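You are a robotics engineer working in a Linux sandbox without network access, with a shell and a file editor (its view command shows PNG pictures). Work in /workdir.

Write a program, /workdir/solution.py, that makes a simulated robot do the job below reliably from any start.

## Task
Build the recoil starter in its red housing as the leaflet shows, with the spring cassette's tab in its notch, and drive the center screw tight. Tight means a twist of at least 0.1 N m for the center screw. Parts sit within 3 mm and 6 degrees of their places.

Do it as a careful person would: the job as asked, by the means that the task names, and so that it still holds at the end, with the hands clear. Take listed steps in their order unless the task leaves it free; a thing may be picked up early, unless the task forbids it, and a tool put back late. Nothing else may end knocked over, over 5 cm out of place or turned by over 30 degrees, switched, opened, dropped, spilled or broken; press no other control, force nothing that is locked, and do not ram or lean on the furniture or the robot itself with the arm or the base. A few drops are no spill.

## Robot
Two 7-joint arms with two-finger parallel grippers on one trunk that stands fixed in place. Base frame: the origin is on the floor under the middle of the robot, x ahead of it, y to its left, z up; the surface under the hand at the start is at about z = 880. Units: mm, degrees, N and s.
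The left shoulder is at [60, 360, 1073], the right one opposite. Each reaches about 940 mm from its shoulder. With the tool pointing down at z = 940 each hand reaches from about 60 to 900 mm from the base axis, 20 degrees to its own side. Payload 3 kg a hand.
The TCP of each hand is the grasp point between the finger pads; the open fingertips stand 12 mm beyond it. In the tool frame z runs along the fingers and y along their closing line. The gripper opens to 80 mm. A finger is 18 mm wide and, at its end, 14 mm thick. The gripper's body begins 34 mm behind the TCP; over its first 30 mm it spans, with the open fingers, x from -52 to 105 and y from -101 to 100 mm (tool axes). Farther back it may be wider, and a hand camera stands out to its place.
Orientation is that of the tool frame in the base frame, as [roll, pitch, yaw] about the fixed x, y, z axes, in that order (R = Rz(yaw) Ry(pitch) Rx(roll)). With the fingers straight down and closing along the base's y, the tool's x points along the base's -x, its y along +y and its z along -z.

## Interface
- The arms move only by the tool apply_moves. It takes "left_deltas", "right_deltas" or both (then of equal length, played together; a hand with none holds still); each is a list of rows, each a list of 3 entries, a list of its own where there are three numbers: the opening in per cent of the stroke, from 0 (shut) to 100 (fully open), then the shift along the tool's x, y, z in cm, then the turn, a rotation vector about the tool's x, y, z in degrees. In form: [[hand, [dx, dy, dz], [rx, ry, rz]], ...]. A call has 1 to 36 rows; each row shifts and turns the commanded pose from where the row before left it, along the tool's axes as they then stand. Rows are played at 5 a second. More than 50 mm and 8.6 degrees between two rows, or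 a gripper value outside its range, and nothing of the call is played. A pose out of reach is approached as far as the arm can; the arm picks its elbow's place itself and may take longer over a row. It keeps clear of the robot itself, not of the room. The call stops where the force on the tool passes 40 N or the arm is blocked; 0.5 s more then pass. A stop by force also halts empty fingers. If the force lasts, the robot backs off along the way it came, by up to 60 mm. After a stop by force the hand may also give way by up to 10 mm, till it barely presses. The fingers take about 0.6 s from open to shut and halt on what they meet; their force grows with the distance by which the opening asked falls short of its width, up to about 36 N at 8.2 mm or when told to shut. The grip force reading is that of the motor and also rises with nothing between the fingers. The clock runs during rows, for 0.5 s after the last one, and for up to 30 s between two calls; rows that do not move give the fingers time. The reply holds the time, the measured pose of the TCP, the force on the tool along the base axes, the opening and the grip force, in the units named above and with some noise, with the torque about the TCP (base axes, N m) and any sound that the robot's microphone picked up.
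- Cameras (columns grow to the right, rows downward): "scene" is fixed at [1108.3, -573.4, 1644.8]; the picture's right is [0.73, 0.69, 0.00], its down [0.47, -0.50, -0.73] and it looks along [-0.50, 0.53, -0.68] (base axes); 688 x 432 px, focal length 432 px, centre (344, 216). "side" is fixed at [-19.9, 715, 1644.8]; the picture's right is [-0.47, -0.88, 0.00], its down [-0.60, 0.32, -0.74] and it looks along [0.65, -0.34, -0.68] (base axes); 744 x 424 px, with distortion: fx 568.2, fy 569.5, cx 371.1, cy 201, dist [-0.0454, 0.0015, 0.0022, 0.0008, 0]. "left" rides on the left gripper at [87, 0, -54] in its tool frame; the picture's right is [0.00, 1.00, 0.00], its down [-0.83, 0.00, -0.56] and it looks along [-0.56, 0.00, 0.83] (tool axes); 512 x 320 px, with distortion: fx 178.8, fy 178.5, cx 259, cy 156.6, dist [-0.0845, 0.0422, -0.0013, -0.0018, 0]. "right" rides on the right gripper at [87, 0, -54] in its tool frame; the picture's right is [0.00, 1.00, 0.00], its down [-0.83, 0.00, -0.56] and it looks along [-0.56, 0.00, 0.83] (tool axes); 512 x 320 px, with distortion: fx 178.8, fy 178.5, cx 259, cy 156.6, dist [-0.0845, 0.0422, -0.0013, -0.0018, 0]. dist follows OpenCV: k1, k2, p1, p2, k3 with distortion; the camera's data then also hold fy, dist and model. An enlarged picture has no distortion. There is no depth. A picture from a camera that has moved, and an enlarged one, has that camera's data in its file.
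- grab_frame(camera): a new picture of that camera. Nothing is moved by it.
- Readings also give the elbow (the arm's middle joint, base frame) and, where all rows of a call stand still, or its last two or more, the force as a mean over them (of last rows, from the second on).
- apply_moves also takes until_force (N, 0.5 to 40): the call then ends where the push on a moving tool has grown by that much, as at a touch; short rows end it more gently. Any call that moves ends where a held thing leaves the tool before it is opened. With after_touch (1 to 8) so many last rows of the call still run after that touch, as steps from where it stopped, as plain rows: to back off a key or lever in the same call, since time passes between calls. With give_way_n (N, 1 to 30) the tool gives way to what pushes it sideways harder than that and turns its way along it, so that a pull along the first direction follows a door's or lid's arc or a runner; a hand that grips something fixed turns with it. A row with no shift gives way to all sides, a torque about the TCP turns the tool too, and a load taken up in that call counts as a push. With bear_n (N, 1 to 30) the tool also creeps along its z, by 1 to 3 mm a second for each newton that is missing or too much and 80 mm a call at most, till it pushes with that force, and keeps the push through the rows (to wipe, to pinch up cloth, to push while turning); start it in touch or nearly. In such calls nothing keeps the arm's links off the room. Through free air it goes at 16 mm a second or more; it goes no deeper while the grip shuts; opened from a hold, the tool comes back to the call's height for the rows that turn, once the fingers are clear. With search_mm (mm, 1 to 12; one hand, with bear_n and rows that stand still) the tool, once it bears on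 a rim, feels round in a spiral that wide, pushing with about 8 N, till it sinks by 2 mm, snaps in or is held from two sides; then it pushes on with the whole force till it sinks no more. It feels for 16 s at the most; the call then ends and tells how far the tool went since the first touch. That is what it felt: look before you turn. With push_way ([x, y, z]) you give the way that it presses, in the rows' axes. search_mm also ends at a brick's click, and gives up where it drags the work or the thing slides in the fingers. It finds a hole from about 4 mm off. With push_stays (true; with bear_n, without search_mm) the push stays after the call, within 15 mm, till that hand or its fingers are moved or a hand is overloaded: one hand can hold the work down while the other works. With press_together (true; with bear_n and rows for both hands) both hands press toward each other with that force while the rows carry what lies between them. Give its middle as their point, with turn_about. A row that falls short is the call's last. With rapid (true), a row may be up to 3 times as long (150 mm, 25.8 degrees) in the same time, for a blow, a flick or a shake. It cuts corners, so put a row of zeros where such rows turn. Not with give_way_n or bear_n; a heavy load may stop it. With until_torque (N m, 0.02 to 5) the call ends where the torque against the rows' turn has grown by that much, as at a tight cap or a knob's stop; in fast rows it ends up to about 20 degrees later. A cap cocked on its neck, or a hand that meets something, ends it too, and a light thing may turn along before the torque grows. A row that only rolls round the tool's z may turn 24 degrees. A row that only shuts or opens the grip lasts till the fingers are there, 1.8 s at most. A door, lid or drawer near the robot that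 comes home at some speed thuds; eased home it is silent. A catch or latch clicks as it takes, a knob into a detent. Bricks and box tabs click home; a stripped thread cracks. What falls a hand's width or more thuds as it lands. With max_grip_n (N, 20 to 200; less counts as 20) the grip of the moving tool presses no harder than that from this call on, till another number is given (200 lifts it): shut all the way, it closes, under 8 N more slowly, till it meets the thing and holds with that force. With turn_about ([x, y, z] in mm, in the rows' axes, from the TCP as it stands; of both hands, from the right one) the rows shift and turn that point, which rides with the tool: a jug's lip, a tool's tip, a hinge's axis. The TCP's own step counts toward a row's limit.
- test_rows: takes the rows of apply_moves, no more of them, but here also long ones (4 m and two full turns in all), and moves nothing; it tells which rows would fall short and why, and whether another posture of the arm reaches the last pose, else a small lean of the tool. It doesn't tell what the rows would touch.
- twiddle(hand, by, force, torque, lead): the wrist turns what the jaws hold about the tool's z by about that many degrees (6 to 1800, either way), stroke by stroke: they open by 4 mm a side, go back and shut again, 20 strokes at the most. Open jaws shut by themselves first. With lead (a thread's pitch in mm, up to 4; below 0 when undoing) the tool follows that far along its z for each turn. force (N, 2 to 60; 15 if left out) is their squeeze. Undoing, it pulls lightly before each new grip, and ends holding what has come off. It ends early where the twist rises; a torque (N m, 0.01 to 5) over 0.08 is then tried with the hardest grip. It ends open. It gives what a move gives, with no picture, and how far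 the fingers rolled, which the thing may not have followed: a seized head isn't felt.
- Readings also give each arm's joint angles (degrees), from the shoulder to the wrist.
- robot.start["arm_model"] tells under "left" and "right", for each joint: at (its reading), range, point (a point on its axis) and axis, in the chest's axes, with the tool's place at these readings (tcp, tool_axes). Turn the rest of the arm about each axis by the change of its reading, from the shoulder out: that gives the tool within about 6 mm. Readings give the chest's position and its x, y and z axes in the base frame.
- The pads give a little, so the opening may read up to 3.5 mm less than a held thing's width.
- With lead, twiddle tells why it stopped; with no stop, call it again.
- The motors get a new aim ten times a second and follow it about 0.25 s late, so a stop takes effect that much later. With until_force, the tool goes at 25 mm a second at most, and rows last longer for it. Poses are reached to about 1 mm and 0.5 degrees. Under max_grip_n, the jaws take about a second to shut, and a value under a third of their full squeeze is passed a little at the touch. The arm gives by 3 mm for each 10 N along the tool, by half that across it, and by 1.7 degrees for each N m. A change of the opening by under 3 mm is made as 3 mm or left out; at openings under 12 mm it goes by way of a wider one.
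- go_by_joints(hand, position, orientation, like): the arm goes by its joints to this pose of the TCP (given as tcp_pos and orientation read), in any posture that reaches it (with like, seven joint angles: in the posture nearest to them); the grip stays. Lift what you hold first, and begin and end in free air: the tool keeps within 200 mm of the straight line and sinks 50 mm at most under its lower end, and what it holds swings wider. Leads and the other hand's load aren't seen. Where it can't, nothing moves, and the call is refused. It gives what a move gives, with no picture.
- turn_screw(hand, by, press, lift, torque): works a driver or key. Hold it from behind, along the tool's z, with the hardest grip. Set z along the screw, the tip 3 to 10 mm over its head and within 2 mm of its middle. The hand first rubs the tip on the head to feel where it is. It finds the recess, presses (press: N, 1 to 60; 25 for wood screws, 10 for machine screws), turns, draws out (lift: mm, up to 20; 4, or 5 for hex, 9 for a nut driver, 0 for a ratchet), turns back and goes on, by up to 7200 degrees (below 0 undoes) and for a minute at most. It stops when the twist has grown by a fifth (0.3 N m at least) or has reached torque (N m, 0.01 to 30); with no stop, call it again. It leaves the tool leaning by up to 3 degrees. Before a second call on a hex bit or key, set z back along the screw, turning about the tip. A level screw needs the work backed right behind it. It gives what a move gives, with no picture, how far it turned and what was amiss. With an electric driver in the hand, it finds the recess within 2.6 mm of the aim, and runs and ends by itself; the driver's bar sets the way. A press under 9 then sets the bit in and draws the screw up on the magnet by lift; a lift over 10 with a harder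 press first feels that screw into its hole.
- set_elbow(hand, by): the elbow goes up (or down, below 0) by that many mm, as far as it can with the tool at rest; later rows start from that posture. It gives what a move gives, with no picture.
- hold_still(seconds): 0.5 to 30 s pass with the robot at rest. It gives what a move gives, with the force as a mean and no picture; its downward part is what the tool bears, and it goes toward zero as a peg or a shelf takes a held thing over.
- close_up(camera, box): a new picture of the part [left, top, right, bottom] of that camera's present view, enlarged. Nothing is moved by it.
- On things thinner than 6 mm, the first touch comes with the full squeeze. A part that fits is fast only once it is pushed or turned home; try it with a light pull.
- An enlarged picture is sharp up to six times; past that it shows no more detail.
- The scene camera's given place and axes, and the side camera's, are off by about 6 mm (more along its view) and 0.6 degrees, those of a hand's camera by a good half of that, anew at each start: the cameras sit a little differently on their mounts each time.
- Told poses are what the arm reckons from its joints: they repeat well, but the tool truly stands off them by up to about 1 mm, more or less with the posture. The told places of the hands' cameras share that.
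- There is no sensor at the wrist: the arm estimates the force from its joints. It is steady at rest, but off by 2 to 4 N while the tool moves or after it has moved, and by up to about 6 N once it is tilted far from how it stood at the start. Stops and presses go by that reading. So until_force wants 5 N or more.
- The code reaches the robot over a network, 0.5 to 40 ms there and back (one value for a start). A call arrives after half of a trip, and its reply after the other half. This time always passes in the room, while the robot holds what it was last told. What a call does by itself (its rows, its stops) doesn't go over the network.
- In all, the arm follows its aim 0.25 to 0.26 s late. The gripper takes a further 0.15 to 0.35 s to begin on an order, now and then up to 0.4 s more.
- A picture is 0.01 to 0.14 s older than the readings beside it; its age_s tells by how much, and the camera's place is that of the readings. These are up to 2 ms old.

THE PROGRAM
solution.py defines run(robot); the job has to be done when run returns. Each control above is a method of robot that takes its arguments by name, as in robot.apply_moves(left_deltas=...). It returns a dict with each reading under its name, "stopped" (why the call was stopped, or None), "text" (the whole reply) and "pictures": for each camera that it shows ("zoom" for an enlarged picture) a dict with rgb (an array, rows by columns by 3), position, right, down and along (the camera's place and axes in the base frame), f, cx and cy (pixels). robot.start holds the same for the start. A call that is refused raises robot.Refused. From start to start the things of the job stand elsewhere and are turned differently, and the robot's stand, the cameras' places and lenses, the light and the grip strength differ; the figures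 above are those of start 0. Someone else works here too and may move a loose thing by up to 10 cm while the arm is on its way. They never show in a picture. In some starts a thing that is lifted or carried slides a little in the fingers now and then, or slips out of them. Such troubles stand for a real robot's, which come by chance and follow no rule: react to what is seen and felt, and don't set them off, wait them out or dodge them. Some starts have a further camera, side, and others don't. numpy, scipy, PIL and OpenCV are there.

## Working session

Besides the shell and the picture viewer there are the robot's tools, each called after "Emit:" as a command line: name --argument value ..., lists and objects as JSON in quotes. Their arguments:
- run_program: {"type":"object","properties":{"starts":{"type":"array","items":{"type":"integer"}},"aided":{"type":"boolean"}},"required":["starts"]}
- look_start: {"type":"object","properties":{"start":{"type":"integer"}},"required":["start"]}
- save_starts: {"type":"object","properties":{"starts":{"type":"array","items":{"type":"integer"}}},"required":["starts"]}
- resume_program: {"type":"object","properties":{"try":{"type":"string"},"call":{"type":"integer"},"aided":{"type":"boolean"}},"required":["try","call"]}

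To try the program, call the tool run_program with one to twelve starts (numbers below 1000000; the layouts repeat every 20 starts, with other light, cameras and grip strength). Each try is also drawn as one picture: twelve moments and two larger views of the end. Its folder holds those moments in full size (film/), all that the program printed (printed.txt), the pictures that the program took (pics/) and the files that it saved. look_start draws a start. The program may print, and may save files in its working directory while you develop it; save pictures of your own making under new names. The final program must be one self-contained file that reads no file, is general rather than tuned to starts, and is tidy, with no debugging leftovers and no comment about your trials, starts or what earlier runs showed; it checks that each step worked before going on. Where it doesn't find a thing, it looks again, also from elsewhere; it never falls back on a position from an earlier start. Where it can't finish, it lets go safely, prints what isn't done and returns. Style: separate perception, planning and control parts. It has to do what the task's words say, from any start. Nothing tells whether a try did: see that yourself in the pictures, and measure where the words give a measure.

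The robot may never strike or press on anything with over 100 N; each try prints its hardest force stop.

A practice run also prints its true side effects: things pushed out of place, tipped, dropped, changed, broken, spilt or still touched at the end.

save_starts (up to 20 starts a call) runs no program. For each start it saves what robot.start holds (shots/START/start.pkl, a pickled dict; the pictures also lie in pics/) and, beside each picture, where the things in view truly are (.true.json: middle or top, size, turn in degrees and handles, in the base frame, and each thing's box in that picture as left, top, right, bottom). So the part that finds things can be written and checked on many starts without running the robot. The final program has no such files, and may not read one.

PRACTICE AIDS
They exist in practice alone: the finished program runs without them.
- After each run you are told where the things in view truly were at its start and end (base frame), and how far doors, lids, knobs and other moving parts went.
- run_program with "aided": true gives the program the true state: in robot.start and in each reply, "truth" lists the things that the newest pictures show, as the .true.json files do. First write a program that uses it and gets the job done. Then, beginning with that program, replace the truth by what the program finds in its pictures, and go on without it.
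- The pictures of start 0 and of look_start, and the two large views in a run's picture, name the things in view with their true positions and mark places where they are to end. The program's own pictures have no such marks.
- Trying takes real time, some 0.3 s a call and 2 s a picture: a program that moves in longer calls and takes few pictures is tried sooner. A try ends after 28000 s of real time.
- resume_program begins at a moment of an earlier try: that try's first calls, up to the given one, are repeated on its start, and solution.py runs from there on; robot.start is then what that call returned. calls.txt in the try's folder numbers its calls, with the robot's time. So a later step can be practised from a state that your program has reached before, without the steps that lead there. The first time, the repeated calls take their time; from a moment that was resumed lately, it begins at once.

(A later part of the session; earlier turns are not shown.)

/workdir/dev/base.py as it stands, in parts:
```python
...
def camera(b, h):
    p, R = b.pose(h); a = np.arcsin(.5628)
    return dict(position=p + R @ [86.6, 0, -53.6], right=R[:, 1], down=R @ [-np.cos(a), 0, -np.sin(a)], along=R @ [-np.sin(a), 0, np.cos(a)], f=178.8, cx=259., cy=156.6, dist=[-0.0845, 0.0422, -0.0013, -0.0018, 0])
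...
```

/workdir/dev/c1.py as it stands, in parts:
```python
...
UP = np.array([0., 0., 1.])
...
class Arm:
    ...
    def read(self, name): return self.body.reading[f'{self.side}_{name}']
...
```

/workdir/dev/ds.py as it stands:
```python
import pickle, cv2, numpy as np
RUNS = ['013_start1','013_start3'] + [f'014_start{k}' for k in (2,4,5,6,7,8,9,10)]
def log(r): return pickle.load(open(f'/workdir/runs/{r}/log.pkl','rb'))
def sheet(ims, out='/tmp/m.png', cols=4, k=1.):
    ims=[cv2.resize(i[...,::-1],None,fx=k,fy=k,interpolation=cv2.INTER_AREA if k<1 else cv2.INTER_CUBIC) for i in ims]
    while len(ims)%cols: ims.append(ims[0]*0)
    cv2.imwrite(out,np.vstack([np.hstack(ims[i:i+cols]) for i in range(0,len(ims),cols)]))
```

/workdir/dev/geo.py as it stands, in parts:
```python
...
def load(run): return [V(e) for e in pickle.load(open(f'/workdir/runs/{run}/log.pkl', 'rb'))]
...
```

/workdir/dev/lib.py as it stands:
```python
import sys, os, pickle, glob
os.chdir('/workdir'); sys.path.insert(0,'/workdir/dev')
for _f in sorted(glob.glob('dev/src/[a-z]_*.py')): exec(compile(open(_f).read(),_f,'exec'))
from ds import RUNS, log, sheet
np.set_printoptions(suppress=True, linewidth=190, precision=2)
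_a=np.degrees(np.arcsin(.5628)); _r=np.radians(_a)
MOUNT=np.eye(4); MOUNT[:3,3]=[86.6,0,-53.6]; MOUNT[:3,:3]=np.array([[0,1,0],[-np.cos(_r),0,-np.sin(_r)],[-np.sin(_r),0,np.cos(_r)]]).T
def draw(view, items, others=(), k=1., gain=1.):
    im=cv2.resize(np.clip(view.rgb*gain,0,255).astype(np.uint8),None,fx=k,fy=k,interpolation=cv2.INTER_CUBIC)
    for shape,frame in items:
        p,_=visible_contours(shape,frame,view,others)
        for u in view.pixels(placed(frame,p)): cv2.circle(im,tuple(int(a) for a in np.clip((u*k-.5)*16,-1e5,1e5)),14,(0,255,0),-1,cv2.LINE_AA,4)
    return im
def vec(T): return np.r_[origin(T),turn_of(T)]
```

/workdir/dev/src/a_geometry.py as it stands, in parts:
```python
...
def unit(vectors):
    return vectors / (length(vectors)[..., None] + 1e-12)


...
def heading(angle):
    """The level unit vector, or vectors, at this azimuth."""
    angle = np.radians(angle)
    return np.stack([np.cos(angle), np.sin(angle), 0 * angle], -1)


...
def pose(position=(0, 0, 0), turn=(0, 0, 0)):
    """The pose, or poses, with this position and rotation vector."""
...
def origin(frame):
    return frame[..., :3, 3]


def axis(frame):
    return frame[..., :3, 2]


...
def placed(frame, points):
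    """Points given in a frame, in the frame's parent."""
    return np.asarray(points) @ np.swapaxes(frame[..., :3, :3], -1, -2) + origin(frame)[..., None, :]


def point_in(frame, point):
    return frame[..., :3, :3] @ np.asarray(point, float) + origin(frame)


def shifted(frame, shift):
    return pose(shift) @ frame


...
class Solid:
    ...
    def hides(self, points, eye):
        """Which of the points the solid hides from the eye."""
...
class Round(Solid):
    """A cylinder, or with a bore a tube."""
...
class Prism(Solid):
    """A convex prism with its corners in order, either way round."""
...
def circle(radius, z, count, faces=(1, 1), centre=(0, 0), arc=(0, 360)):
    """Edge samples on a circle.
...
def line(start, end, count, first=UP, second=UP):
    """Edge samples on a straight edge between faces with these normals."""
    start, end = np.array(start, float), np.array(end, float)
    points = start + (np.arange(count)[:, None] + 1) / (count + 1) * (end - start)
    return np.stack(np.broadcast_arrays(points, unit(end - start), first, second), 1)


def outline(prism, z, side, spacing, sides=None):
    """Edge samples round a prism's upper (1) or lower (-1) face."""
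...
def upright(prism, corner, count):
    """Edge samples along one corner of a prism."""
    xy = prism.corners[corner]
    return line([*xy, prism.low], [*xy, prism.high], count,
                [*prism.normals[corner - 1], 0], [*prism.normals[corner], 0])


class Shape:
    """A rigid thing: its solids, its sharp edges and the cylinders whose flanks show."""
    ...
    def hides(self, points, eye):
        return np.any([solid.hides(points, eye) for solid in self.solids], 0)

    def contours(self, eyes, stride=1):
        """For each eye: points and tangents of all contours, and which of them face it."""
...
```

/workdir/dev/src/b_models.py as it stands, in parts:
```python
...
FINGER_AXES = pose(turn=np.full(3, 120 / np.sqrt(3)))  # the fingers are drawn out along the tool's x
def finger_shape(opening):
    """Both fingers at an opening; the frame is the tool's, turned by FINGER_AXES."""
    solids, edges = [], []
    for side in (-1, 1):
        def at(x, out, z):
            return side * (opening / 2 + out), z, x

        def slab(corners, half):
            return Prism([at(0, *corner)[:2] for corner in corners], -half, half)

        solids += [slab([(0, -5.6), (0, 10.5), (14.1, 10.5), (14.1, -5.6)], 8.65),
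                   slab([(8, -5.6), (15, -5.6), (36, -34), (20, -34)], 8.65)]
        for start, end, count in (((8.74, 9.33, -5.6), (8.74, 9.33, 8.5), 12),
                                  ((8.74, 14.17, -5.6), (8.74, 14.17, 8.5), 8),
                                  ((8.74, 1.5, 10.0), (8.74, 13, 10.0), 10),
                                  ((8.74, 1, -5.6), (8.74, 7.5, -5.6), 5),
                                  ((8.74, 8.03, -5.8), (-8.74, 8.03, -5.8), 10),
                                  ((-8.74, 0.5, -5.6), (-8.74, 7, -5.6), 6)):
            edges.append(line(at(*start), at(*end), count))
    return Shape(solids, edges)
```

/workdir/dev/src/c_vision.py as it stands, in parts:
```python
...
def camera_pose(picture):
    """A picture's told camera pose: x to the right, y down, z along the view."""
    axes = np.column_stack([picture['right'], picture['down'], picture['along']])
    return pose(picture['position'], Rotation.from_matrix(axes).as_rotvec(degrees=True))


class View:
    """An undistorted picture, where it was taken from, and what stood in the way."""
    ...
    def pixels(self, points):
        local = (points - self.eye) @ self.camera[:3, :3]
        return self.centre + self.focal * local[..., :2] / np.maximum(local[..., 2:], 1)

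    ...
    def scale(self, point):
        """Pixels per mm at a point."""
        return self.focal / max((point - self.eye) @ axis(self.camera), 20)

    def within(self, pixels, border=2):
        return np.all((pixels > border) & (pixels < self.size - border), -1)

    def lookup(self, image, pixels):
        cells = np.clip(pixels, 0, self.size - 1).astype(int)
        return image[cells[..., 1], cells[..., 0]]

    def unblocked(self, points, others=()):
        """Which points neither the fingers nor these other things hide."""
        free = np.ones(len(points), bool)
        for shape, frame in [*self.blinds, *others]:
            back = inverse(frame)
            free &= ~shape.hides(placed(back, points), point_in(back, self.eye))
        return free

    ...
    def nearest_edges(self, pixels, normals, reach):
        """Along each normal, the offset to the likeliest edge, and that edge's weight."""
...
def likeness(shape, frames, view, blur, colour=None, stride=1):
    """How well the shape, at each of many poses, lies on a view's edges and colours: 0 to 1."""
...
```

View /tmp/m.png

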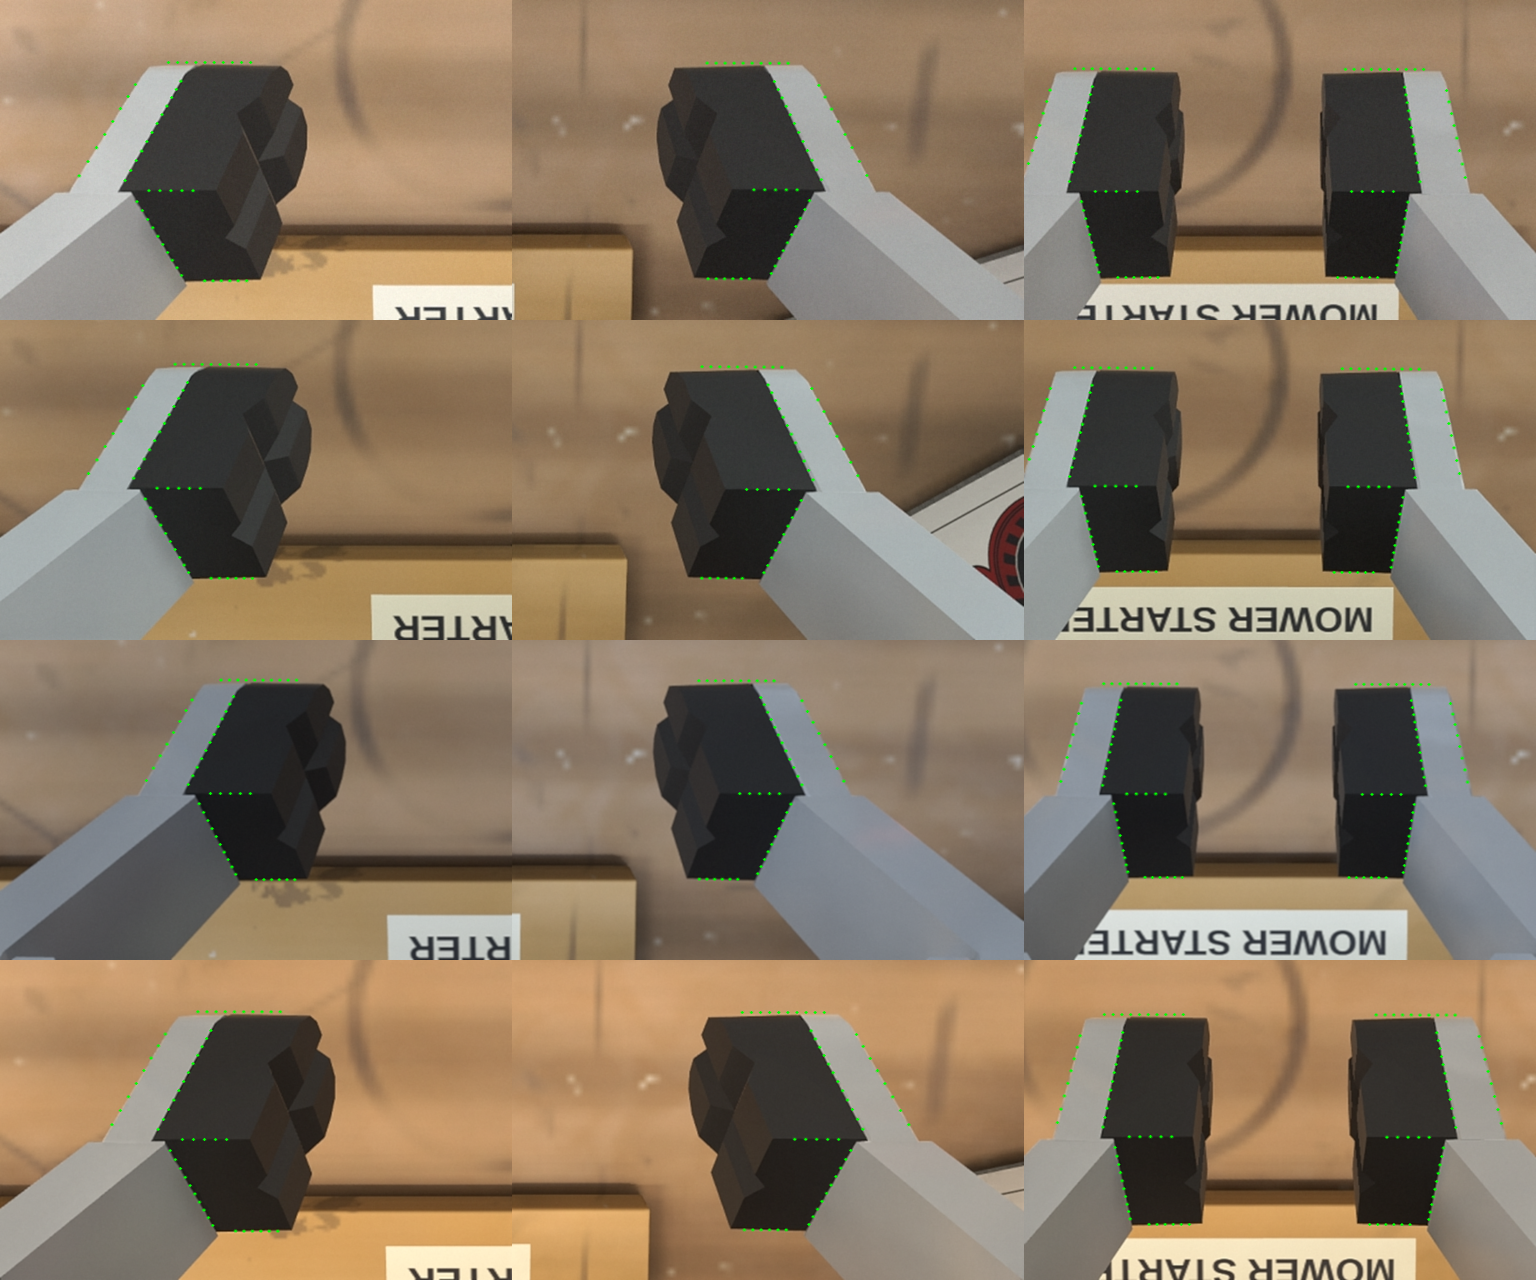

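```bash
cd /workdir; sed -i 's/((8.74, 1.5, 10.0), (8.74, 13, 10.0), 10)/((8.74, 1.5, 9.45), (8.74, 13, 9.45), 10)/; s/(0, 10.5), (14.1, 10.5)/(0, 9.4), (14.1, 9.4)/' dev/src/b_models.py
cat >> dev/lib.py <<'E'
def calib(L,h):
    E=[e for e in L if e['tag']=='finger' and e['hand']==h]
    S=[(finger_shape(e['last'][h+'_opening']),View(e['pic'],MOUNT)) for e in E]
    g=np.arange(-10,10.1,1); F=pose(np.array(list(itertools.product(g,g,g))))@FINGER_AXES
    sc=sum(likeness(s,F,v,1,None,2) for s,v in S)/3; T=F[sc.argmax()]
    f=fit(S,T,[5,5,5,.35,.35,.35],pivot=point_in(inverse(T),origin(MOUNT)),reaches=(1,.6,.4,.3,.3))
    mount=FINGER_AXES@inverse(f.pose)@MOUNT
    s,v=S[2]; p=np.array([[sg*(9+11.8),z,8.74] for sg in(-1,1) for z in range(-3,8)])
    white=np.median(v.lookup(cv2.GaussianBlur(v.rgb,(0,0),2),v.pixels(placed(f.pose,p))),0)+8
    return mount,white
def tool_of(e): return camera_pose(e['pic'])@inverse(MOUNT)
def mkview(e,cal):
    h=e['hand']; T=tool_of(e); v=View(e['pic'],T@cal[h][0],cal[h][1],[(finger_shape(e['last'][h+'_opening']),T@FINGER_AXES)]); v.tool=T; v.e=e; return v
def rect(v,c,z,half,n=600,gain=1):
    g=np.linspace(-half,half,n); Yy,Xx=np.meshgrid(g,g)
    uv=v.pixels(np.stack([c[0]-Xx,c[1]-Yy,0*Xx+z],-1)).astype(np.float32)-.5
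    return np.clip(cv2.remap(v.rgb,uv,None,cv2.INTER_CUBIC)*gain,0,255).astype(np.uint8)
E
cat > /tmp/t.py <<'E'
exec(open('/workdir/dev/lib.py').read())
C={}
for r in RUNS:
    L=log(r); C[r]={h:calib(L,h) for h in('left','right')}
    print(r,C[r]['left'][1],C[r]['right'][1])
pickle.dump(C,open('dev/cal.pkl','wb'))
r='014_start9';L=log(r)
def grid(im,half,step):
    n=im.shape[0]
    for k in np.arange(-half//step*step,half+1,step):
        p=int(round((k+half)/(2*half)*(n-1)))
        for q in np.arange(-half//step*step,half+1,step): cv2.circle(im,(p,int(round((q+half)/(2*half)*(n-1)))),1 if k or q else 3,(0,255,255),-1)
    return im
c=(768,-19.7)
sheet([grid(rect(mkview(L[4],C[r]),c,922,120),120,20),grid(rect(mkview(L[21],C[r]),c,922,120),120,20),grid(rect(mkview(L[4],C[r]),c,905,120),120,20),grid(rect(mkview(L[29],C[r]),c,894,80),80,10),grid(rect(mkview(L[31],C[r]),c,896.5,45),45,5),grid(rect(mkview(L[12],C[r]),c,896.5,45),45,5)],'/tmp/m.png',3)
E
time python3 /tmp/t.py
```

```text
013_start1 [180.18 182.25 180.67] [204.11 213.88 217.01]
013_start3 [176.33 184.89 185.24] [173.26 179.78 181.13]
014_start2 [147.89 156.57 166.75] [155.8  166.29 168.93]
014_start4 [171.2  168.05 160.39] [174.22 172.95 166.04]
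014_start5 [158.55 165.24 167.11] [201.5  209.64 210.9 ]
014_start6 [187.91 186.88 186.22] [176.27 182.35 182.51]
014_start7 [168.61 175.33 165.02] [169.6  167.82 153.33]
014_start8 [244.04 240.   225.76] [259.52 262.23 256.47]
014_start9 [179.31 182.9  179.38] [248.14 246.58 240.72]
014_start10 [232.84 228.28 221.62] [202.55 210.37 207.54]
real	0m6.479s
user	0m11.428s
sys	0m0.755s
```

View /tmp/m.png

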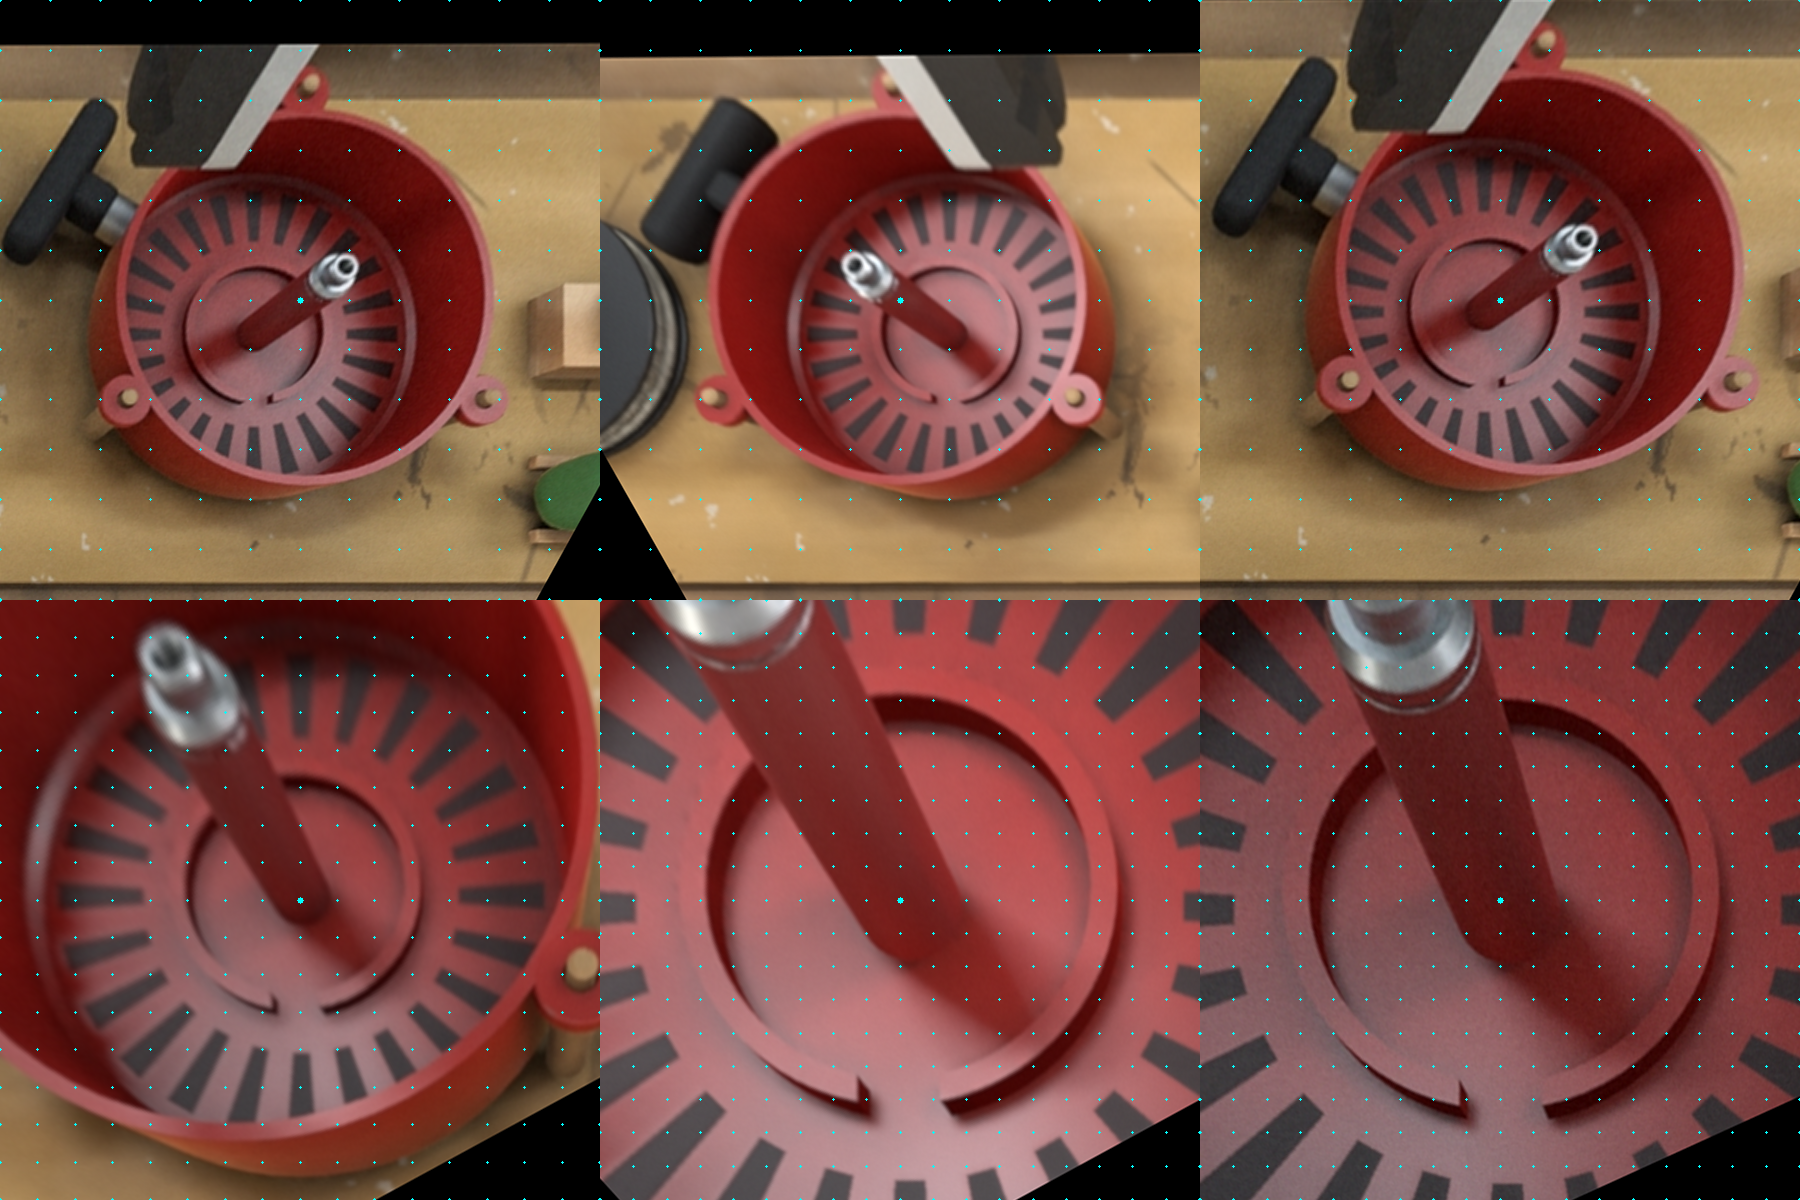

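```bash
cd /workdir; cat > dev/par.py <<'E'
# parametric models for offline tuning
D0=dict(fx=8.74,fx2=8.74,fd=9.33,fo=14.17,ft=9.45,fz=-5.6,fs=8.03,fsz=-5.8,fz2=-5.6,
 ro=75.5,ri=72,rz=33,vi=42,vo=65,vw=3.6,er=83,ea=10,ez=33,gi=29,go=32.3,gz=8.5,sp=4.8,sh=2.9,spz=52,pr=8,pc=6.8,pz=48,
 cr=28,ci=25,cj=10,cb=8.6,cz=10,cz2=10,tw=4.3,tl=38,tz=10,
 fr=58,fh=13,hr=28.5,hz=23,br=8.3,pr2=3.7,hx=8,hy=18.6,
 ko=11.5,ki=8.3,kz=10,kt=11,kb=8.9,
 wr=4.5,wh=9,wtx=25.5,wty=-4.5,wcx=19.3,wcy=3.5,wp=3.3,wl=8,
 lr=27,lz=2,lh=13,lt=11,lo=3.6,
 sr=5,sz=14,st=18,ss=2.9,sc=4.6)
def S_finger(d,opening):
    solids, edges = finger_shape(opening).solids, []
    for side in (-1, 1):
        at=lambda x,out,z:(side*(opening/2+out),z,x)
        for a,b,n in (((d['fx'],d['fd'],-5.6),(d['fx'],d['fd'],8.5),12),((d['fx'],d['fo'],-5.6),(d['fx'],d['fo'],8.5),8),((d['fx'],1.5,d['ft']),(d['fx'],13,d['ft']),10),
                      ((d['fx'],1,d['fz']),(d['fx'],7.5,d['fz']),5),((d['fx'],d['fs'],d['fsz']),(-d['fx2'],d['fs'],d['fsz']),10),((-d['fx2'],.5,d['fz2']),(-d['fx2'],7,d['fz2']),6)):
            edges.append(line(at(*a),at(*b),n))
    return Shape(solids,edges)
def S_housing(d):
    post,spigot=Round(d['pr'],5,d['pz']-1.3),Round(5,46,d['spz']-.3)
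    ears=[heading(a)[:2]*d['er'] for a in (0,120,240)]
    solids=[Round(d['ro'],0,5),Round(d['ro'],5,d['rz'],d['ri']),Round(d['go'],5,d['gz'],d['gi']),post,spigot]+[Round(d['ea'],29,d['ez'],centre=e) for e in ears]+[Round(3.5,0,38,centre=e) for e in ears]
    edges=[circle(d['ro'],d['rz'],60),circle(d['ri'],d['rz'],60,(-1,1)),circle(d['gi'],d['gz'],24,(-1,1),arc=(-165,165)),circle(d['go'],d['gz'],24,arc=(-165,165)),circle(d['sp'],d['spz'],16),circle(d['sh'],d['spz'],12,(-1,1))]
    edges+=[circle(d['ea'],d['ez'],10,centre=e,arc=(a-100,a+100)) for e,a in zip(ears,(0,120,240))]
    for a in range(0,360,15):
        edges+=[line(heading(a+s*d['vw'])*d['vi']+5*UP,heading(a+s*d['vw'])*d['vo']+5*UP,2) for s in(-1,1)]+[circle(d[k],5,1,(0,1),arc=(a-1,a+1)) for k in('vi','vo')]
    return Shape(solids,edges,[(post,8)])
def S_cassette(d):
    body=Round(d['cr'],0,min(d['cz'],d['cz2'])-.5,d['cb']); tab=box((-d['tl'],-26),(-d['tw'],d['tw']),(0,d['tz']))
    return Shape([body,tab],[circle(d['cr'],d['cz'],40),circle(d['cr'],0,30,(1,-1)),circle(d['ci'],d['cz2'],50,(0,1)),circle(d['cj'],d['cz2'],20,(0,1)),outline(tab,d['tz'],1,1.6,(0,2,3)),upright(tab,0,3),upright(tab,3,3)],[(body,4)])
def S_reel(d):
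    fl,hub=Round(d['fr'],0,d['fh'],8.3),Round(d['hr'],d['fh'],d['hz'],d['br'])
    return Shape([fl,hub],[circle(d['fr'],d['fh'],80),circle(d['hr'],d['hz'],40),circle(d['br'],d['hz'],20,(-1,1))]+[circle(d['pr2'],d['hz'],16,(-1,1),(s*d['hx'],s*d['hy'])) for s in(-1,1)])
def S_collar(d):
    b=Round(d['ko'],0,d['kz']-.4,d['ki']); 
    return Shape([b],[circle(d['kt'],d['kz'],32),circle(d['kb'],d['kz'],28,(-1,1)),circle(d['ko'],0.3,32,(1,-1)),circle(d['ki'],.3,24,(-1,-1))],[(b,6)])
def S_pawl(d):
    r=d['wr']; nose,pin=Round(r,0,d['wh']),Round(d['wp'],-d['wl'],0)
    blade=Prism([(0,-r),(d['wtx'],d['wty']),(d['wcx'],d['wcy']),(0,r)],0,d['wh'])
    return Shape([nose,blade,pin],[circle(r,d['wh'],10,arc=(90,270)),circle(r,0,10,(1,-1),arc=(90,270)),circle(d['wp'],-d['wl'],14,(1,-1)),upright(blade,1,6),upright(blade,2,4)]+[line([*blade.corners[k],z],[*blade.corners[k+1],z],n,[*blade.normals[k],0],s*UP) for z,s in((0,-1),(d['wh'],1)) for k,n in((0,12),(1,6),(2,10))],[(nose,6),(pin,6)])
def S_plate(d):
    disc,hub=Round(d['lr'],0,d['lz']-.4),Round(d['lh'],d['lz'],d['lt']-.3,d['lo'])
    return Shape([disc,hub],[circle(d['lr'],d['lz']-.4,60),circle(d['lh'],d['lt'],36),circle(d['lo'],d['lt'],16,(-1,1))],[(hub,4)])
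def S_screw(d):
    head,shank=Round(d['sr'],d['sz'],d['st']-.4),Round(d['ss'],0,d['sz'])
    return Shape([head,shank],[circle(d['sc'],d['st'],24),circle(d['sr'],d['sz'],24,(1,-1)),circle(d['ss'],0.3,14,(1,-1))],[(head,4),(shank,10)])
B=dict(finger=S_finger,housing=S_housing,cassette=S_cassette,reel=S_reel,collar=S_collar,pawl=S_pawl,plate=S_plate,screw=S_screw)
KEYS=dict(finger='fx fx2 fd fo ft fz fs fsz fz2',housing='ro ri rz vi vo vw er ea ez gi go gz sp sh spz pr',cassette='cr ci cj cz cz2 tw tl tz',reel='fr fh hr hz br pr2 hx hy',collar='ko ki kz kt kb',pawl='wr wh wtx wty wcx wcy wp wl',plate='lr lz lh lt lo',screw='sr sz st ss sc')
def ba(terms,cal,poses,slack,d,free,reaches,dsig=.4,vsig=None,verbose=True):
    """terms: (run, entry, kind, posekey, others); posekey None for fingers; poses[key] world"""
    cams=sorted({(t[0],t[1]['hand']) for t in terms}); keys=[k for k in poses if any(t[3]==k for t in terms)]
    grp=lambda t:(t[0],t[1]['hand'],tuple(np.round(origin(tool_of(t[1])))))
    gs=sorted({grp(t) for t in terms if t[2]!='finger'}) if vsig else []
    idx={}; n=0
    for k,m in [(c,6) for c in cams]+[(('p',k),6) for k in keys]+[(f,1) for f in free]+[(g,3) for g in gs]: idx[k]=n; n+=m
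    P0={k:poses[k].copy() for k in keys}; d0=dict(d); off={g:np.zeros(3) for g in gs}
    views=[mkview(t[1],cal[t[0]]) for t in terms]
    for v in views: v.rgb=v.e['pic']['rgb']
    for reach in reaches:
        H=np.zeros((n,n)); b=np.zeros(n); cache={}; st={}
        def shapes(kind,o):
            k=(kind,o)
            if k not in cache:
                mk=(lambda dd:B[kind](dd,o)) if kind=='finger' else B[kind]
                cache[k]=(mk(d),{f:mk({**d,f:d[f]+.01}) for f in free if f in KEYS[kind].split()})
            return cache[k]
        for t,v in zip(terms,views):
            r,e,kind,pk,others=t; h=e['hand']; g=grp(t)
            T=shifted(v.tool,off[g]) if g in off and kind!='finger' else v.tool
            v.camera=T@cal[r][h][0]; v.blinds=[] if kind=='finger' else [(v.blinds[0][0],T@FINGER_AXES)]
            s,ds=shapes(kind,e['last'][h+'_opening'] if kind=='finger' else 0); F=T@FINGER_AXES if kind=='finger' else poses[pk]
            eye=point_in(inverse(F),v.eye); p,tg,fc=(a[0] for a in s.contours(eye[None])); W=placed(F,p)
            oth=[(o,poses[k] if not isinstance(k,np.ndarray) else k) for o,k in others]
            keep=fc&v.within(v.pixels(W),4)&~s.hides(p,eye)&v.unblocked(W,oth)
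            if keep.sum()<3: continue
            W=W[keep]; px=v.pixels(W); nn=unit(v.pixels(W+.1*tg[keep]@F[:3,:3].T)-px)[:,::-1]*[1,-1]
            span=max(2,round(reach*v.scale(point_in(F,s.middle)))); m,w=v.nearest_edges(px,nn,span)
            st.setdefault(kind,[]).append(np.abs(m[w>.3])); w=w/(1+(m/max(.6,span/4))**2)
            pull=np.c_[nn*v.focal,-np.sum(nn*(px-v.centre),1)]@v.camera[:3,:3].T/((W-v.eye)@axis(v.camera))[:,None]
            cols=[];J=[]
            Rc=v.camera[:3,:3]; J+=[-pull@Rc,-np.radians(np.cross(W-v.eye,pull))@Rc]; cols+=list(range(idx[r,h],idx[r,h]+6))
            if kind!='finger':
                J+=[pull@F[:3,:3],np.radians(np.cross(W-origin(F),pull))@F[:3,:3]]; cols+=list(range(idx['p',pk],idx['p',pk]+6))
                if g in off: J+=[-pull]; cols+=list(range(idx[g],idx[g]+3))
            for f,s2 in ds.items(): J.append(np.sum((s2.contours(eye[None])[0][0]-p)[keep]@F[:3,:3].T*pull,1)[:,None]/.01); cols.append(idx[f])
            J=np.hstack(J); H[np.ix_(cols,cols)]+=J.T*w@J; b[cols]+=J.T@(w*m)
        def prior(i,x,sg):
            sg=np.maximum(sg,1e-3)+0*x; k=np.arange(i,i+len(x)); H[k,k]+=sg**-2.; b[k]-=x/sg**2
        for r,h in cams: prior(idx[r,h],vec(inverse(MOUNT)@cal[r][h][0]),np.array([5,5,5,.3,.3,.3]))
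        for k in keys: prior(idx['p',k],vec(inverse(P0[k])@poses[k]),np.array(slack[k],float))
        for f in free: prior(idx[f],np.array([d[f]-d0[f]]),dsig)
        for g in gs: prior(idx[g],off[g],vsig)
        x=np.linalg.solve(H,b)
        for r,h in cams: i=idx[r,h]; cal[r][h]=(cal[r][h][0]@pose(x[i:i+3],x[i+3:i+6]),cal[r][h][1])
        for k in keys: i=idx['p',k]; poses[k]=poses[k]@pose(x[i:i+3],x[i+3:i+6])
        for f in free: d[f]+=x[idx[f]]
        for g in gs: off[g]=off[g]+x[idx[g]:idx[g]+3]
    if verbose: print({k:np.median(np.concatenate(a)).round(2) for k,a in st.items()},{f:round(float(d[f]),2) for f in free})
    return views,off
E
cat > /tmp/t.py <<'E'
exec(open('/workdir/dev/lib.py').read()); exec(open('dev/par.py').read())
cal=pickle.load(open('dev/cal.pkl','rb')); d=dict(D0); terms=[]; poses={}; slack={}
for r in RUNS:
    for e in log(r):
        if e['tag']=='finger': terms.append((r,e,'finger',None,[]))
        if e['tag'] in('housing','post','ring'):
            k=(r,e['hand']); poses[k]=pose([768,-19.7,889]); slack[k]=[3,3,.5,.1,.1,2]; terms.append((r,e,'housing',k,[]))
ba(terms,cal,poses,slack,d,'vi vo vw er ea'.split(),[3,3,2,2,1.5,1],vsig=.05)
free=(KEYS['finger']+' '+KEYS['housing']).split(); free.remove('rz')
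V,off=ba(terms,cal,poses,slack,d,free,[1,.7,.7,.5,.5,.4,.4],vsig=.05)
for k in poses: print(k,vec(poses[k]),vec(inverse(MOUNT)@cal[k[0]][k[1]][0]),np.array([np.abs(o).max() for g,o in off.items() if g[:2]==k]))
pickle.dump((cal,d,poses),open('dev/ba1.pkl','wb'))
s=S_housing(d); I=[i for i,t in enumerate(terms) if t[0]=='014_start9' and t[2]=='housing']
sheet([draw(V[i],[(s,poses[terms[i][3]])]) for i in I[:3]+I[12:15]],'/tmp/m.png',3)
E
time python3 /tmp/t.py
```

```text
{'finger': np.float64(0.43), 'housing': np.float64(0.43)} {'vi': 41.99, 'vo': 64.86, 'vw': 3.25, 'er': 82.05, 'ea': 10.2}
{'finger': np.float64(0.56), 'housing': np.float64(0.25)} {'fx': 10.09, 'fx2': 8.63, 'fd': 8.6, 'fo': 13.33, 'ft': 9.89, 'fz': -5.96, 'fs': 7.67, 'fsz': -5.77, 'fz2': -5.33, 'ro': 73.52, 'ri': 69.91, 'vi': 41.15, 'vo': 63.57, 'vw': 3.24, 'er': 80.42, 'ea': 9.71, 'ez': 32.82, 'gi': 28.03, 'go': 31.9, 'gz': 8.49, 'sp': 4.22, 'sh': 2.99, 'spz': 50.93, 'pr': 7.77}
('013_start1', 'left') [767.94 -20.42 890.23   0.03  -0.08   0.11] [ 3.24  0.47  6.54  0.3   0.22 -0.16] [0.09 0.03 0.04 0.04]
('013_start1', 'right') [768.07 -20.52 889.85   0.02  -0.1   -0.02] [-1.06 -2.73  2.7   0.7  -0.18  0.37] [0.1  0.08 0.07 0.03]
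('013_start3', 'left') [767.16 -19.22 889.7    0.26   0.06   0.19] [ 2.56  1.43  5.54 -0.08  0.62 -0.4 ] [0.34 0.25 0.19]
('013_start3', 'right') [766.5  -18.34 888.52   0.04   0.06   0.16] [-3.06  0.32 -1.12  0.    0.25  0.05] [0.17 0.1  0.09]
('014_start2', 'left') [767.69 -19.92 889.24   0.06  -0.06   0.01] [ 2.08  0.85 -0.11  0.2  -0.12 -0.03] [0.17 0.09 0.06 0.11 0.1 ]
('014_start2', 'right') [767.94 -20.47 888.28  -0.07  -0.03  -0.14] [ 0.93  2.9  -2.52  0.13 -0.04 -0.08] [0.11 0.07 0.03 0.05]
('014_start4', 'left') [768.31 -18.97 890.     0.01  -0.14   0.04] [ 0.17  1.53  7.61  0.03  0.03 -0.07] [0.08 0.08 0.11 0.12 0.02 0.11]
('014_start4', 'right') [768.43 -18.54 889.03  -0.01  -0.12  -0.08] [-1.13  3.93  4.06  0.15  0.23  0.03] [0.13 0.08 0.09]
('014_start5', 'left') [767.54 -19.9  889.28  -0.06   0.11   0.11] [ 1.45 -1.62 -1.51  0.06  0.13  0.03] [0.16 0.11 0.07 0.06]
('014_start5', 'right') [767.05 -19.33 888.57  -0.02   0.12   0.02] [-0.81 -0.87  5.53  0.16 -0.1   0.29] [0.15 0.06 0.14 0.09]
('014_start6', 'left') [768.74 -19.25 889.28   0.07   0.03   0.04] [ 3.49 -1.91  3.71 -0.08 -0.36 -0.05] [0.26 0.15 0.16]
('014_start6', 'right') [768.77 -20.25 888.44  -0.07  -0.02   0.03] [1.17 2.27 2.67 0.23 0.38 0.01] [0.18 0.14 0.05]
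('014_start7', 'left') [767.39 -19.73 889.49   0.08   0.02   0.07] [ 1.53  1.88 10.72 -0.09  0.29  0.02] [0.13 0.08 0.05 0.07]
('014_start7', 'right') [766.72 -19.36 889.15   0.11   0.04   0.14] [ 0.13  2.3   4.45  0.12 -0.09 -0.26] [0.18 0.08 0.1 ]
('014_start8', 'left') [767.89 -20.12 889.68   0.01  -0.03   0.01] [-1.29 -1.46  4.3   0.19  0.   -0.32] [0.09 0.03 0.03 0.02 0.06]
('014_start8', 'right') [767.12 -20.7  887.98  -0.14  -0.02   0.05] [ 0.13 -2.4   5.01  0.17  0.    0.11] [0.05 0.07 0.02]
('014_start9', 'left') [768.15 -20.54 889.06  -0.08   0.09  -0.17] [-0.05  0.14  0.52  0.01 -0.04  0.02] [0.04 0.03 0.06 0.02]
('014_start9', 'right') [769.   -20.4  888.78  -0.06  -0.04  -0.15] [-0.78 -0.37  3.25 -0.2  -0.04 -0.13] [0.13 0.12 0.03 0.12]
('014_start10', 'left') [767.71 -20.48 888.75   0.08   0.08  -0.14] [-1.34  2.53  5.65 -0.04 -0.02 -0.01] [0.14 0.09 0.05 0.06]
('014_start10', 'right') [768.29 -20.41 888.89   0.04  -0.09  -0.02] [ 0.5  -0.42  1.89  0.22 -0.08 -0.05] [0.1  0.07 0.05]
real	0m24.156s
user	0m23.582s
sys	0m0.736s
```

View /tmp/m.png

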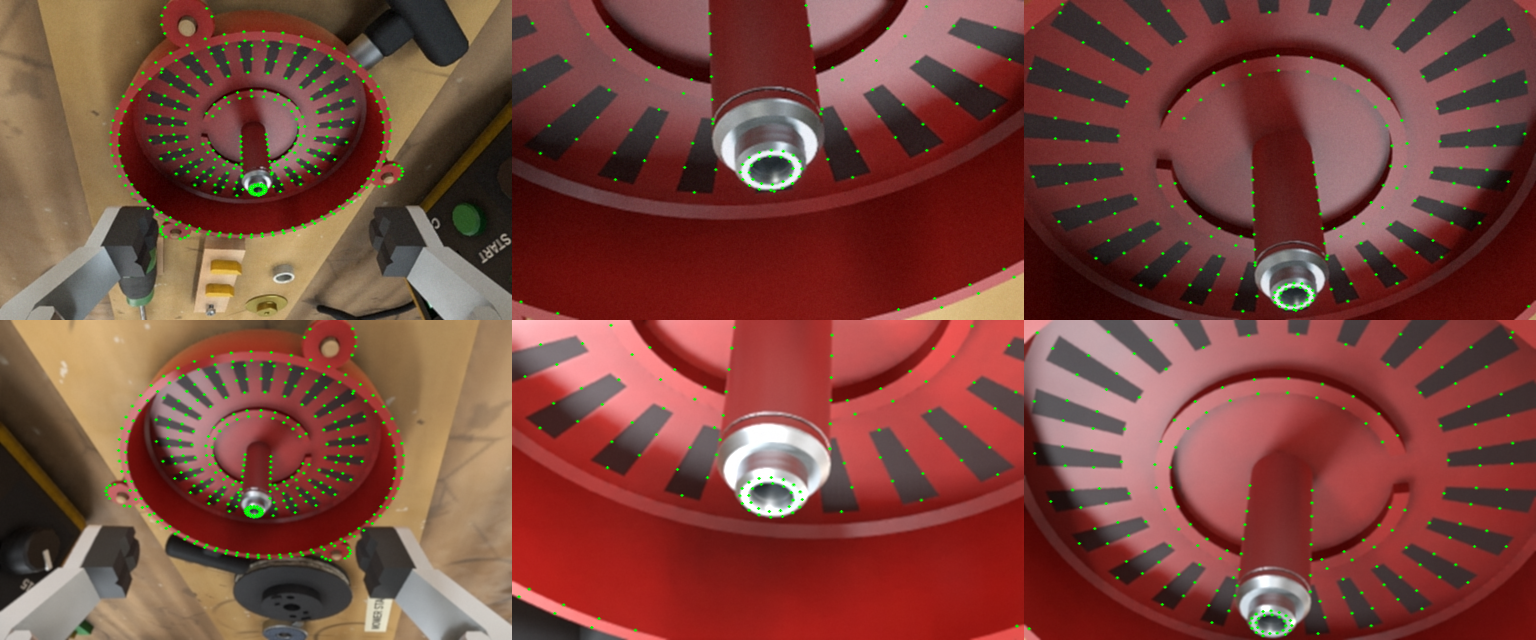

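```bash
cd /workdir; sed -i "s/ro=75.5,ri=72,rz=33,vi=42,vo=65,vw=3.6,er=83/vz=5,ro=75.5,ri=72,rz=33,vi=42,vo=65,vw=3.25,er=82/; s/\*d\['vi'\]+5\*UP/*d['vi']+d['vz']*UP/; s/\*d\['vo'\]+5\*UP/*d['vo']+d['vz']*UP/; s/circle(d\[k\],5,1,(0,1)/circle(d[k],d['vz'],1,(0,1)/; s/housing='ro ri/housing='vz ro ri/" dev/par.py
cat > /tmp/t.py <<'E'
exec(open('/workdir/dev/lib.py').read()); exec(open('dev/par.py').read())
cal=pickle.load(open('dev/cal.pkl','rb')); d=dict(D0); terms=[]; poses={}; slack={}
for r in RUNS:
    for i,e in enumerate(log(r)):
        if e['tag']=='finger': terms.append((r,e,'finger',None,[]))
        if e['tag'] in('housing','post','ring') or i in (4,21):
            k=(r,e['hand']); poses[k]=pose([768,-19.7,889]); slack[k]=[3,3,.5,.1,.1,2]; terms.append((r,e,'housing',k,[]))
ba(terms,cal,poses,slack,d,'vz vi vo vw er ea'.split(),[3,3,2,2,1.5,1],vsig=.05)
free=(KEYS['finger']+' '+KEYS['housing']).split(); free.remove('rz')
for _ in range(2): V,off=ba(terms,cal,poses,slack,d,free,[1,.7,.7,.5,.5,.4,.4],vsig=.05)
for k in poses: print(k,vec(poses[k]),vec(inverse(MOUNT)@cal[k[0]][k[1]][0]),np.array([np.abs(o).max() for g,o in off.items() if g[:2]==k]))
print(np.mean([vec(inverse(MOUNT)@cal[k[0]][k[1]][0]) for k in poses],0),np.mean([vec(p) for p in poses.values()],0))
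pickle.dump((cal,d,poses),open('dev/ba1.pkl','wb'))
E
time python3 /tmp/t.py
```

```text
{'finger': np.float64(0.45), 'housing': np.float64(0.43)} {'vz': 4.99, 'vi': 41.99, 'vo': 64.87, 'vw': 3.25, 'er': 81.97, 'ea': 10.18}
{'finger': np.float64(0.41), 'housing': np.float64(0.4)} {'fx': 8.56, 'fx2': 8.16, 'fd': 9.44, 'fo': 14.37, 'ft': 10.45, 'fz': -5.56, 'fs': 8.03, 'fsz': -5.8, 'fz2': -5.75, 'vz': 4.57, 'ro': 74.93, 'ri': 71.21, 'vi': 41.96, 'vo': 64.91, 'vw': 3.24, 'er': 81.87, 'ea': 9.9, 'ez': 32.85, 'gi': 28.57, 'go': 32.51, 'gz': 7.97, 'sp': 4.3, 'sh': 3.04, 'spz': 51.28, 'pr': 7.91}
{'finger': np.float64(0.42), 'housing': np.float64(0.28)} {'fx': 8.58, 'fx2': 8.9, 'fd': 9.44, 'fo': 14.36, 'ft': 10.32, 'fz': -4.84, 'fs': 8.03, 'fsz': -5.8, 'fz2': -5.27, 'vz': 4.57, 'ro': 74.93, 'ri': 71.22, 'vi': 41.96, 'vo': 64.91, 'vw': 3.24, 'er': 81.87, 'ea': 9.87, 'ez': 32.87, 'gi': 28.57, 'go': 32.51, 'gz': 7.96, 'sp': 4.3, 'sh': 3.04, 'spz': 51.28, 'pr': 7.91}
('013_start1', 'left') [767.88 -20.32 890.3    0.07  -0.02   0.25] [ 3.35  0.38  3.59  0.42  0.23 -0.2 ] [0.02 0.02 0.01 0.07 0.04]
('013_start1', 'right') [767.99 -20.52 890.14   0.1   -0.14  -0.05] [-1.1  -3.22 -0.45  0.68 -0.16  0.39] [0.03 0.02 0.06 0.04 0.02]
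('013_start3', 'left') [767.06 -19.1  890.09   0.35   0.09   0.29] [ 2.65  1.19  2.39 -0.05  0.62 -0.38] [0.02 0.23 0.19 0.11]
('013_start3', 'right') [766.45 -18.47 888.83   0.04   0.07   0.17] [-3.1   0.19 -4.5   0.09  0.2   0.11] [0.03 0.12 0.11 0.1 ]
('014_start2', 'left') [767.56 -19.76 889.86   0.07  -0.15   0.04] [ 2.2   0.42 -3.88  0.15 -0.12  0.01] [0.02 0.08 0.04 0.03 0.08 0.03]
('014_start2', 'right') [767.77 -20.51 888.85  -0.02  -0.06  -0.18] [ 0.98  2.73 -6.17  0.13 -0.02 -0.06] [0.04 0.06 0.08 0.02 0.04]
('014_start4', 'left') [768.19 -19.04 890.3   -0.03  -0.15   0.08] [ 0.2   1.27  4.54  0.05 -0.03 -0.08] [0.04 0.04 0.03 0.05 0.1  0.03 0.11]
('014_start4', 'right') [768.29 -18.55 889.31   0.01  -0.07  -0.06] [-1.3   3.91  0.76  0.24  0.29  0.06] [0.02 0.07 0.05 0.05]
('014_start5', 'left') [767.42 -19.81 889.6   -0.09   0.09   0.23] [ 1.6  -1.99 -4.91  0.07  0.09  0.02] [0.02 0.09 0.05 0.05 0.04]
('014_start5', 'right') [766.9  -19.37 889.13   0.09  -0.01   0.01] [-1.02 -1.56  2.01  0.04 -0.04  0.28] [0.01 0.13 0.04 0.12 0.06]
('014_start6', 'left') [768.71 -19.03 889.37   0.17   0.04   0.13] [ 3.54 -2.1   0.6   0.05 -0.29 -0.01] [0.05 0.18 0.14 0.11]
('014_start6', 'right') [768.68 -20.39 888.68  -0.15   0.05  -0.  ] [ 1.35  2.38 -0.58  0.4   0.29 -0.01] [0.04 0.1  0.06 0.03]
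('014_start7', 'left') [767.3  -19.71 889.59   0.06   0.07   0.19] [ 1.57  1.82  7.82  0.02  0.27 -0.03] [0.03 0.08 0.06 0.09 0.05]
('014_start7', 'right') [766.7  -19.5  889.44   0.08   0.08  -0.12] [ 0.53  2.31  1.34  0.23 -0.27 -0.13] [0.05 0.16 0.15 0.13]
('014_start8', 'left') [767.86 -19.89 889.98   0.03  -0.12   0.06] [-1.53 -1.93  0.96  0.19  0.13 -0.34] [0.08 0.04 0.04 0.09 0.02 0.1 ]
('014_start8', 'right') [766.99 -20.74 888.25  -0.04  -0.08   0.01] [ 0.08 -3.    1.79  0.11  0.04  0.13] [0.02 0.04 0.04 0.05]
('014_start9', 'left') [768.16 -20.35 889.32  -0.04   0.11   0.14] [-0.5   0.01 -2.68  0.09  0.17 -0.14] [0.06 0.05 0.13 0.05 0.05]
('014_start9', 'right') [768.8  -20.37 889.11  -0.05  -0.07  -0.15] [-0.9  -0.71 -0.17 -0.17  0.04 -0.25] [0.02 0.1  0.15 0.04 0.14]
('014_start10', 'left') [767.61 -20.35 889.17   0.05   0.06   0.11] [-1.69  2.31  2.33 -0.02  0.1  -0.18] [0.03 0.06 0.07 0.03 0.08]
('014_start10', 'right') [768.15 -20.49 889.39   0.1   -0.2   -0.02] [ 0.55 -0.9  -1.69  0.19 -0.09 -0.08] [0.03 0.15 0.09 0.08]
[ 0.37  0.17  0.15  0.14  0.07 -0.04] [767.72 -19.81 889.44   0.04  -0.02   0.06]
real	0m40.808s
user	0m39.853s
sys	0m1.148s
```

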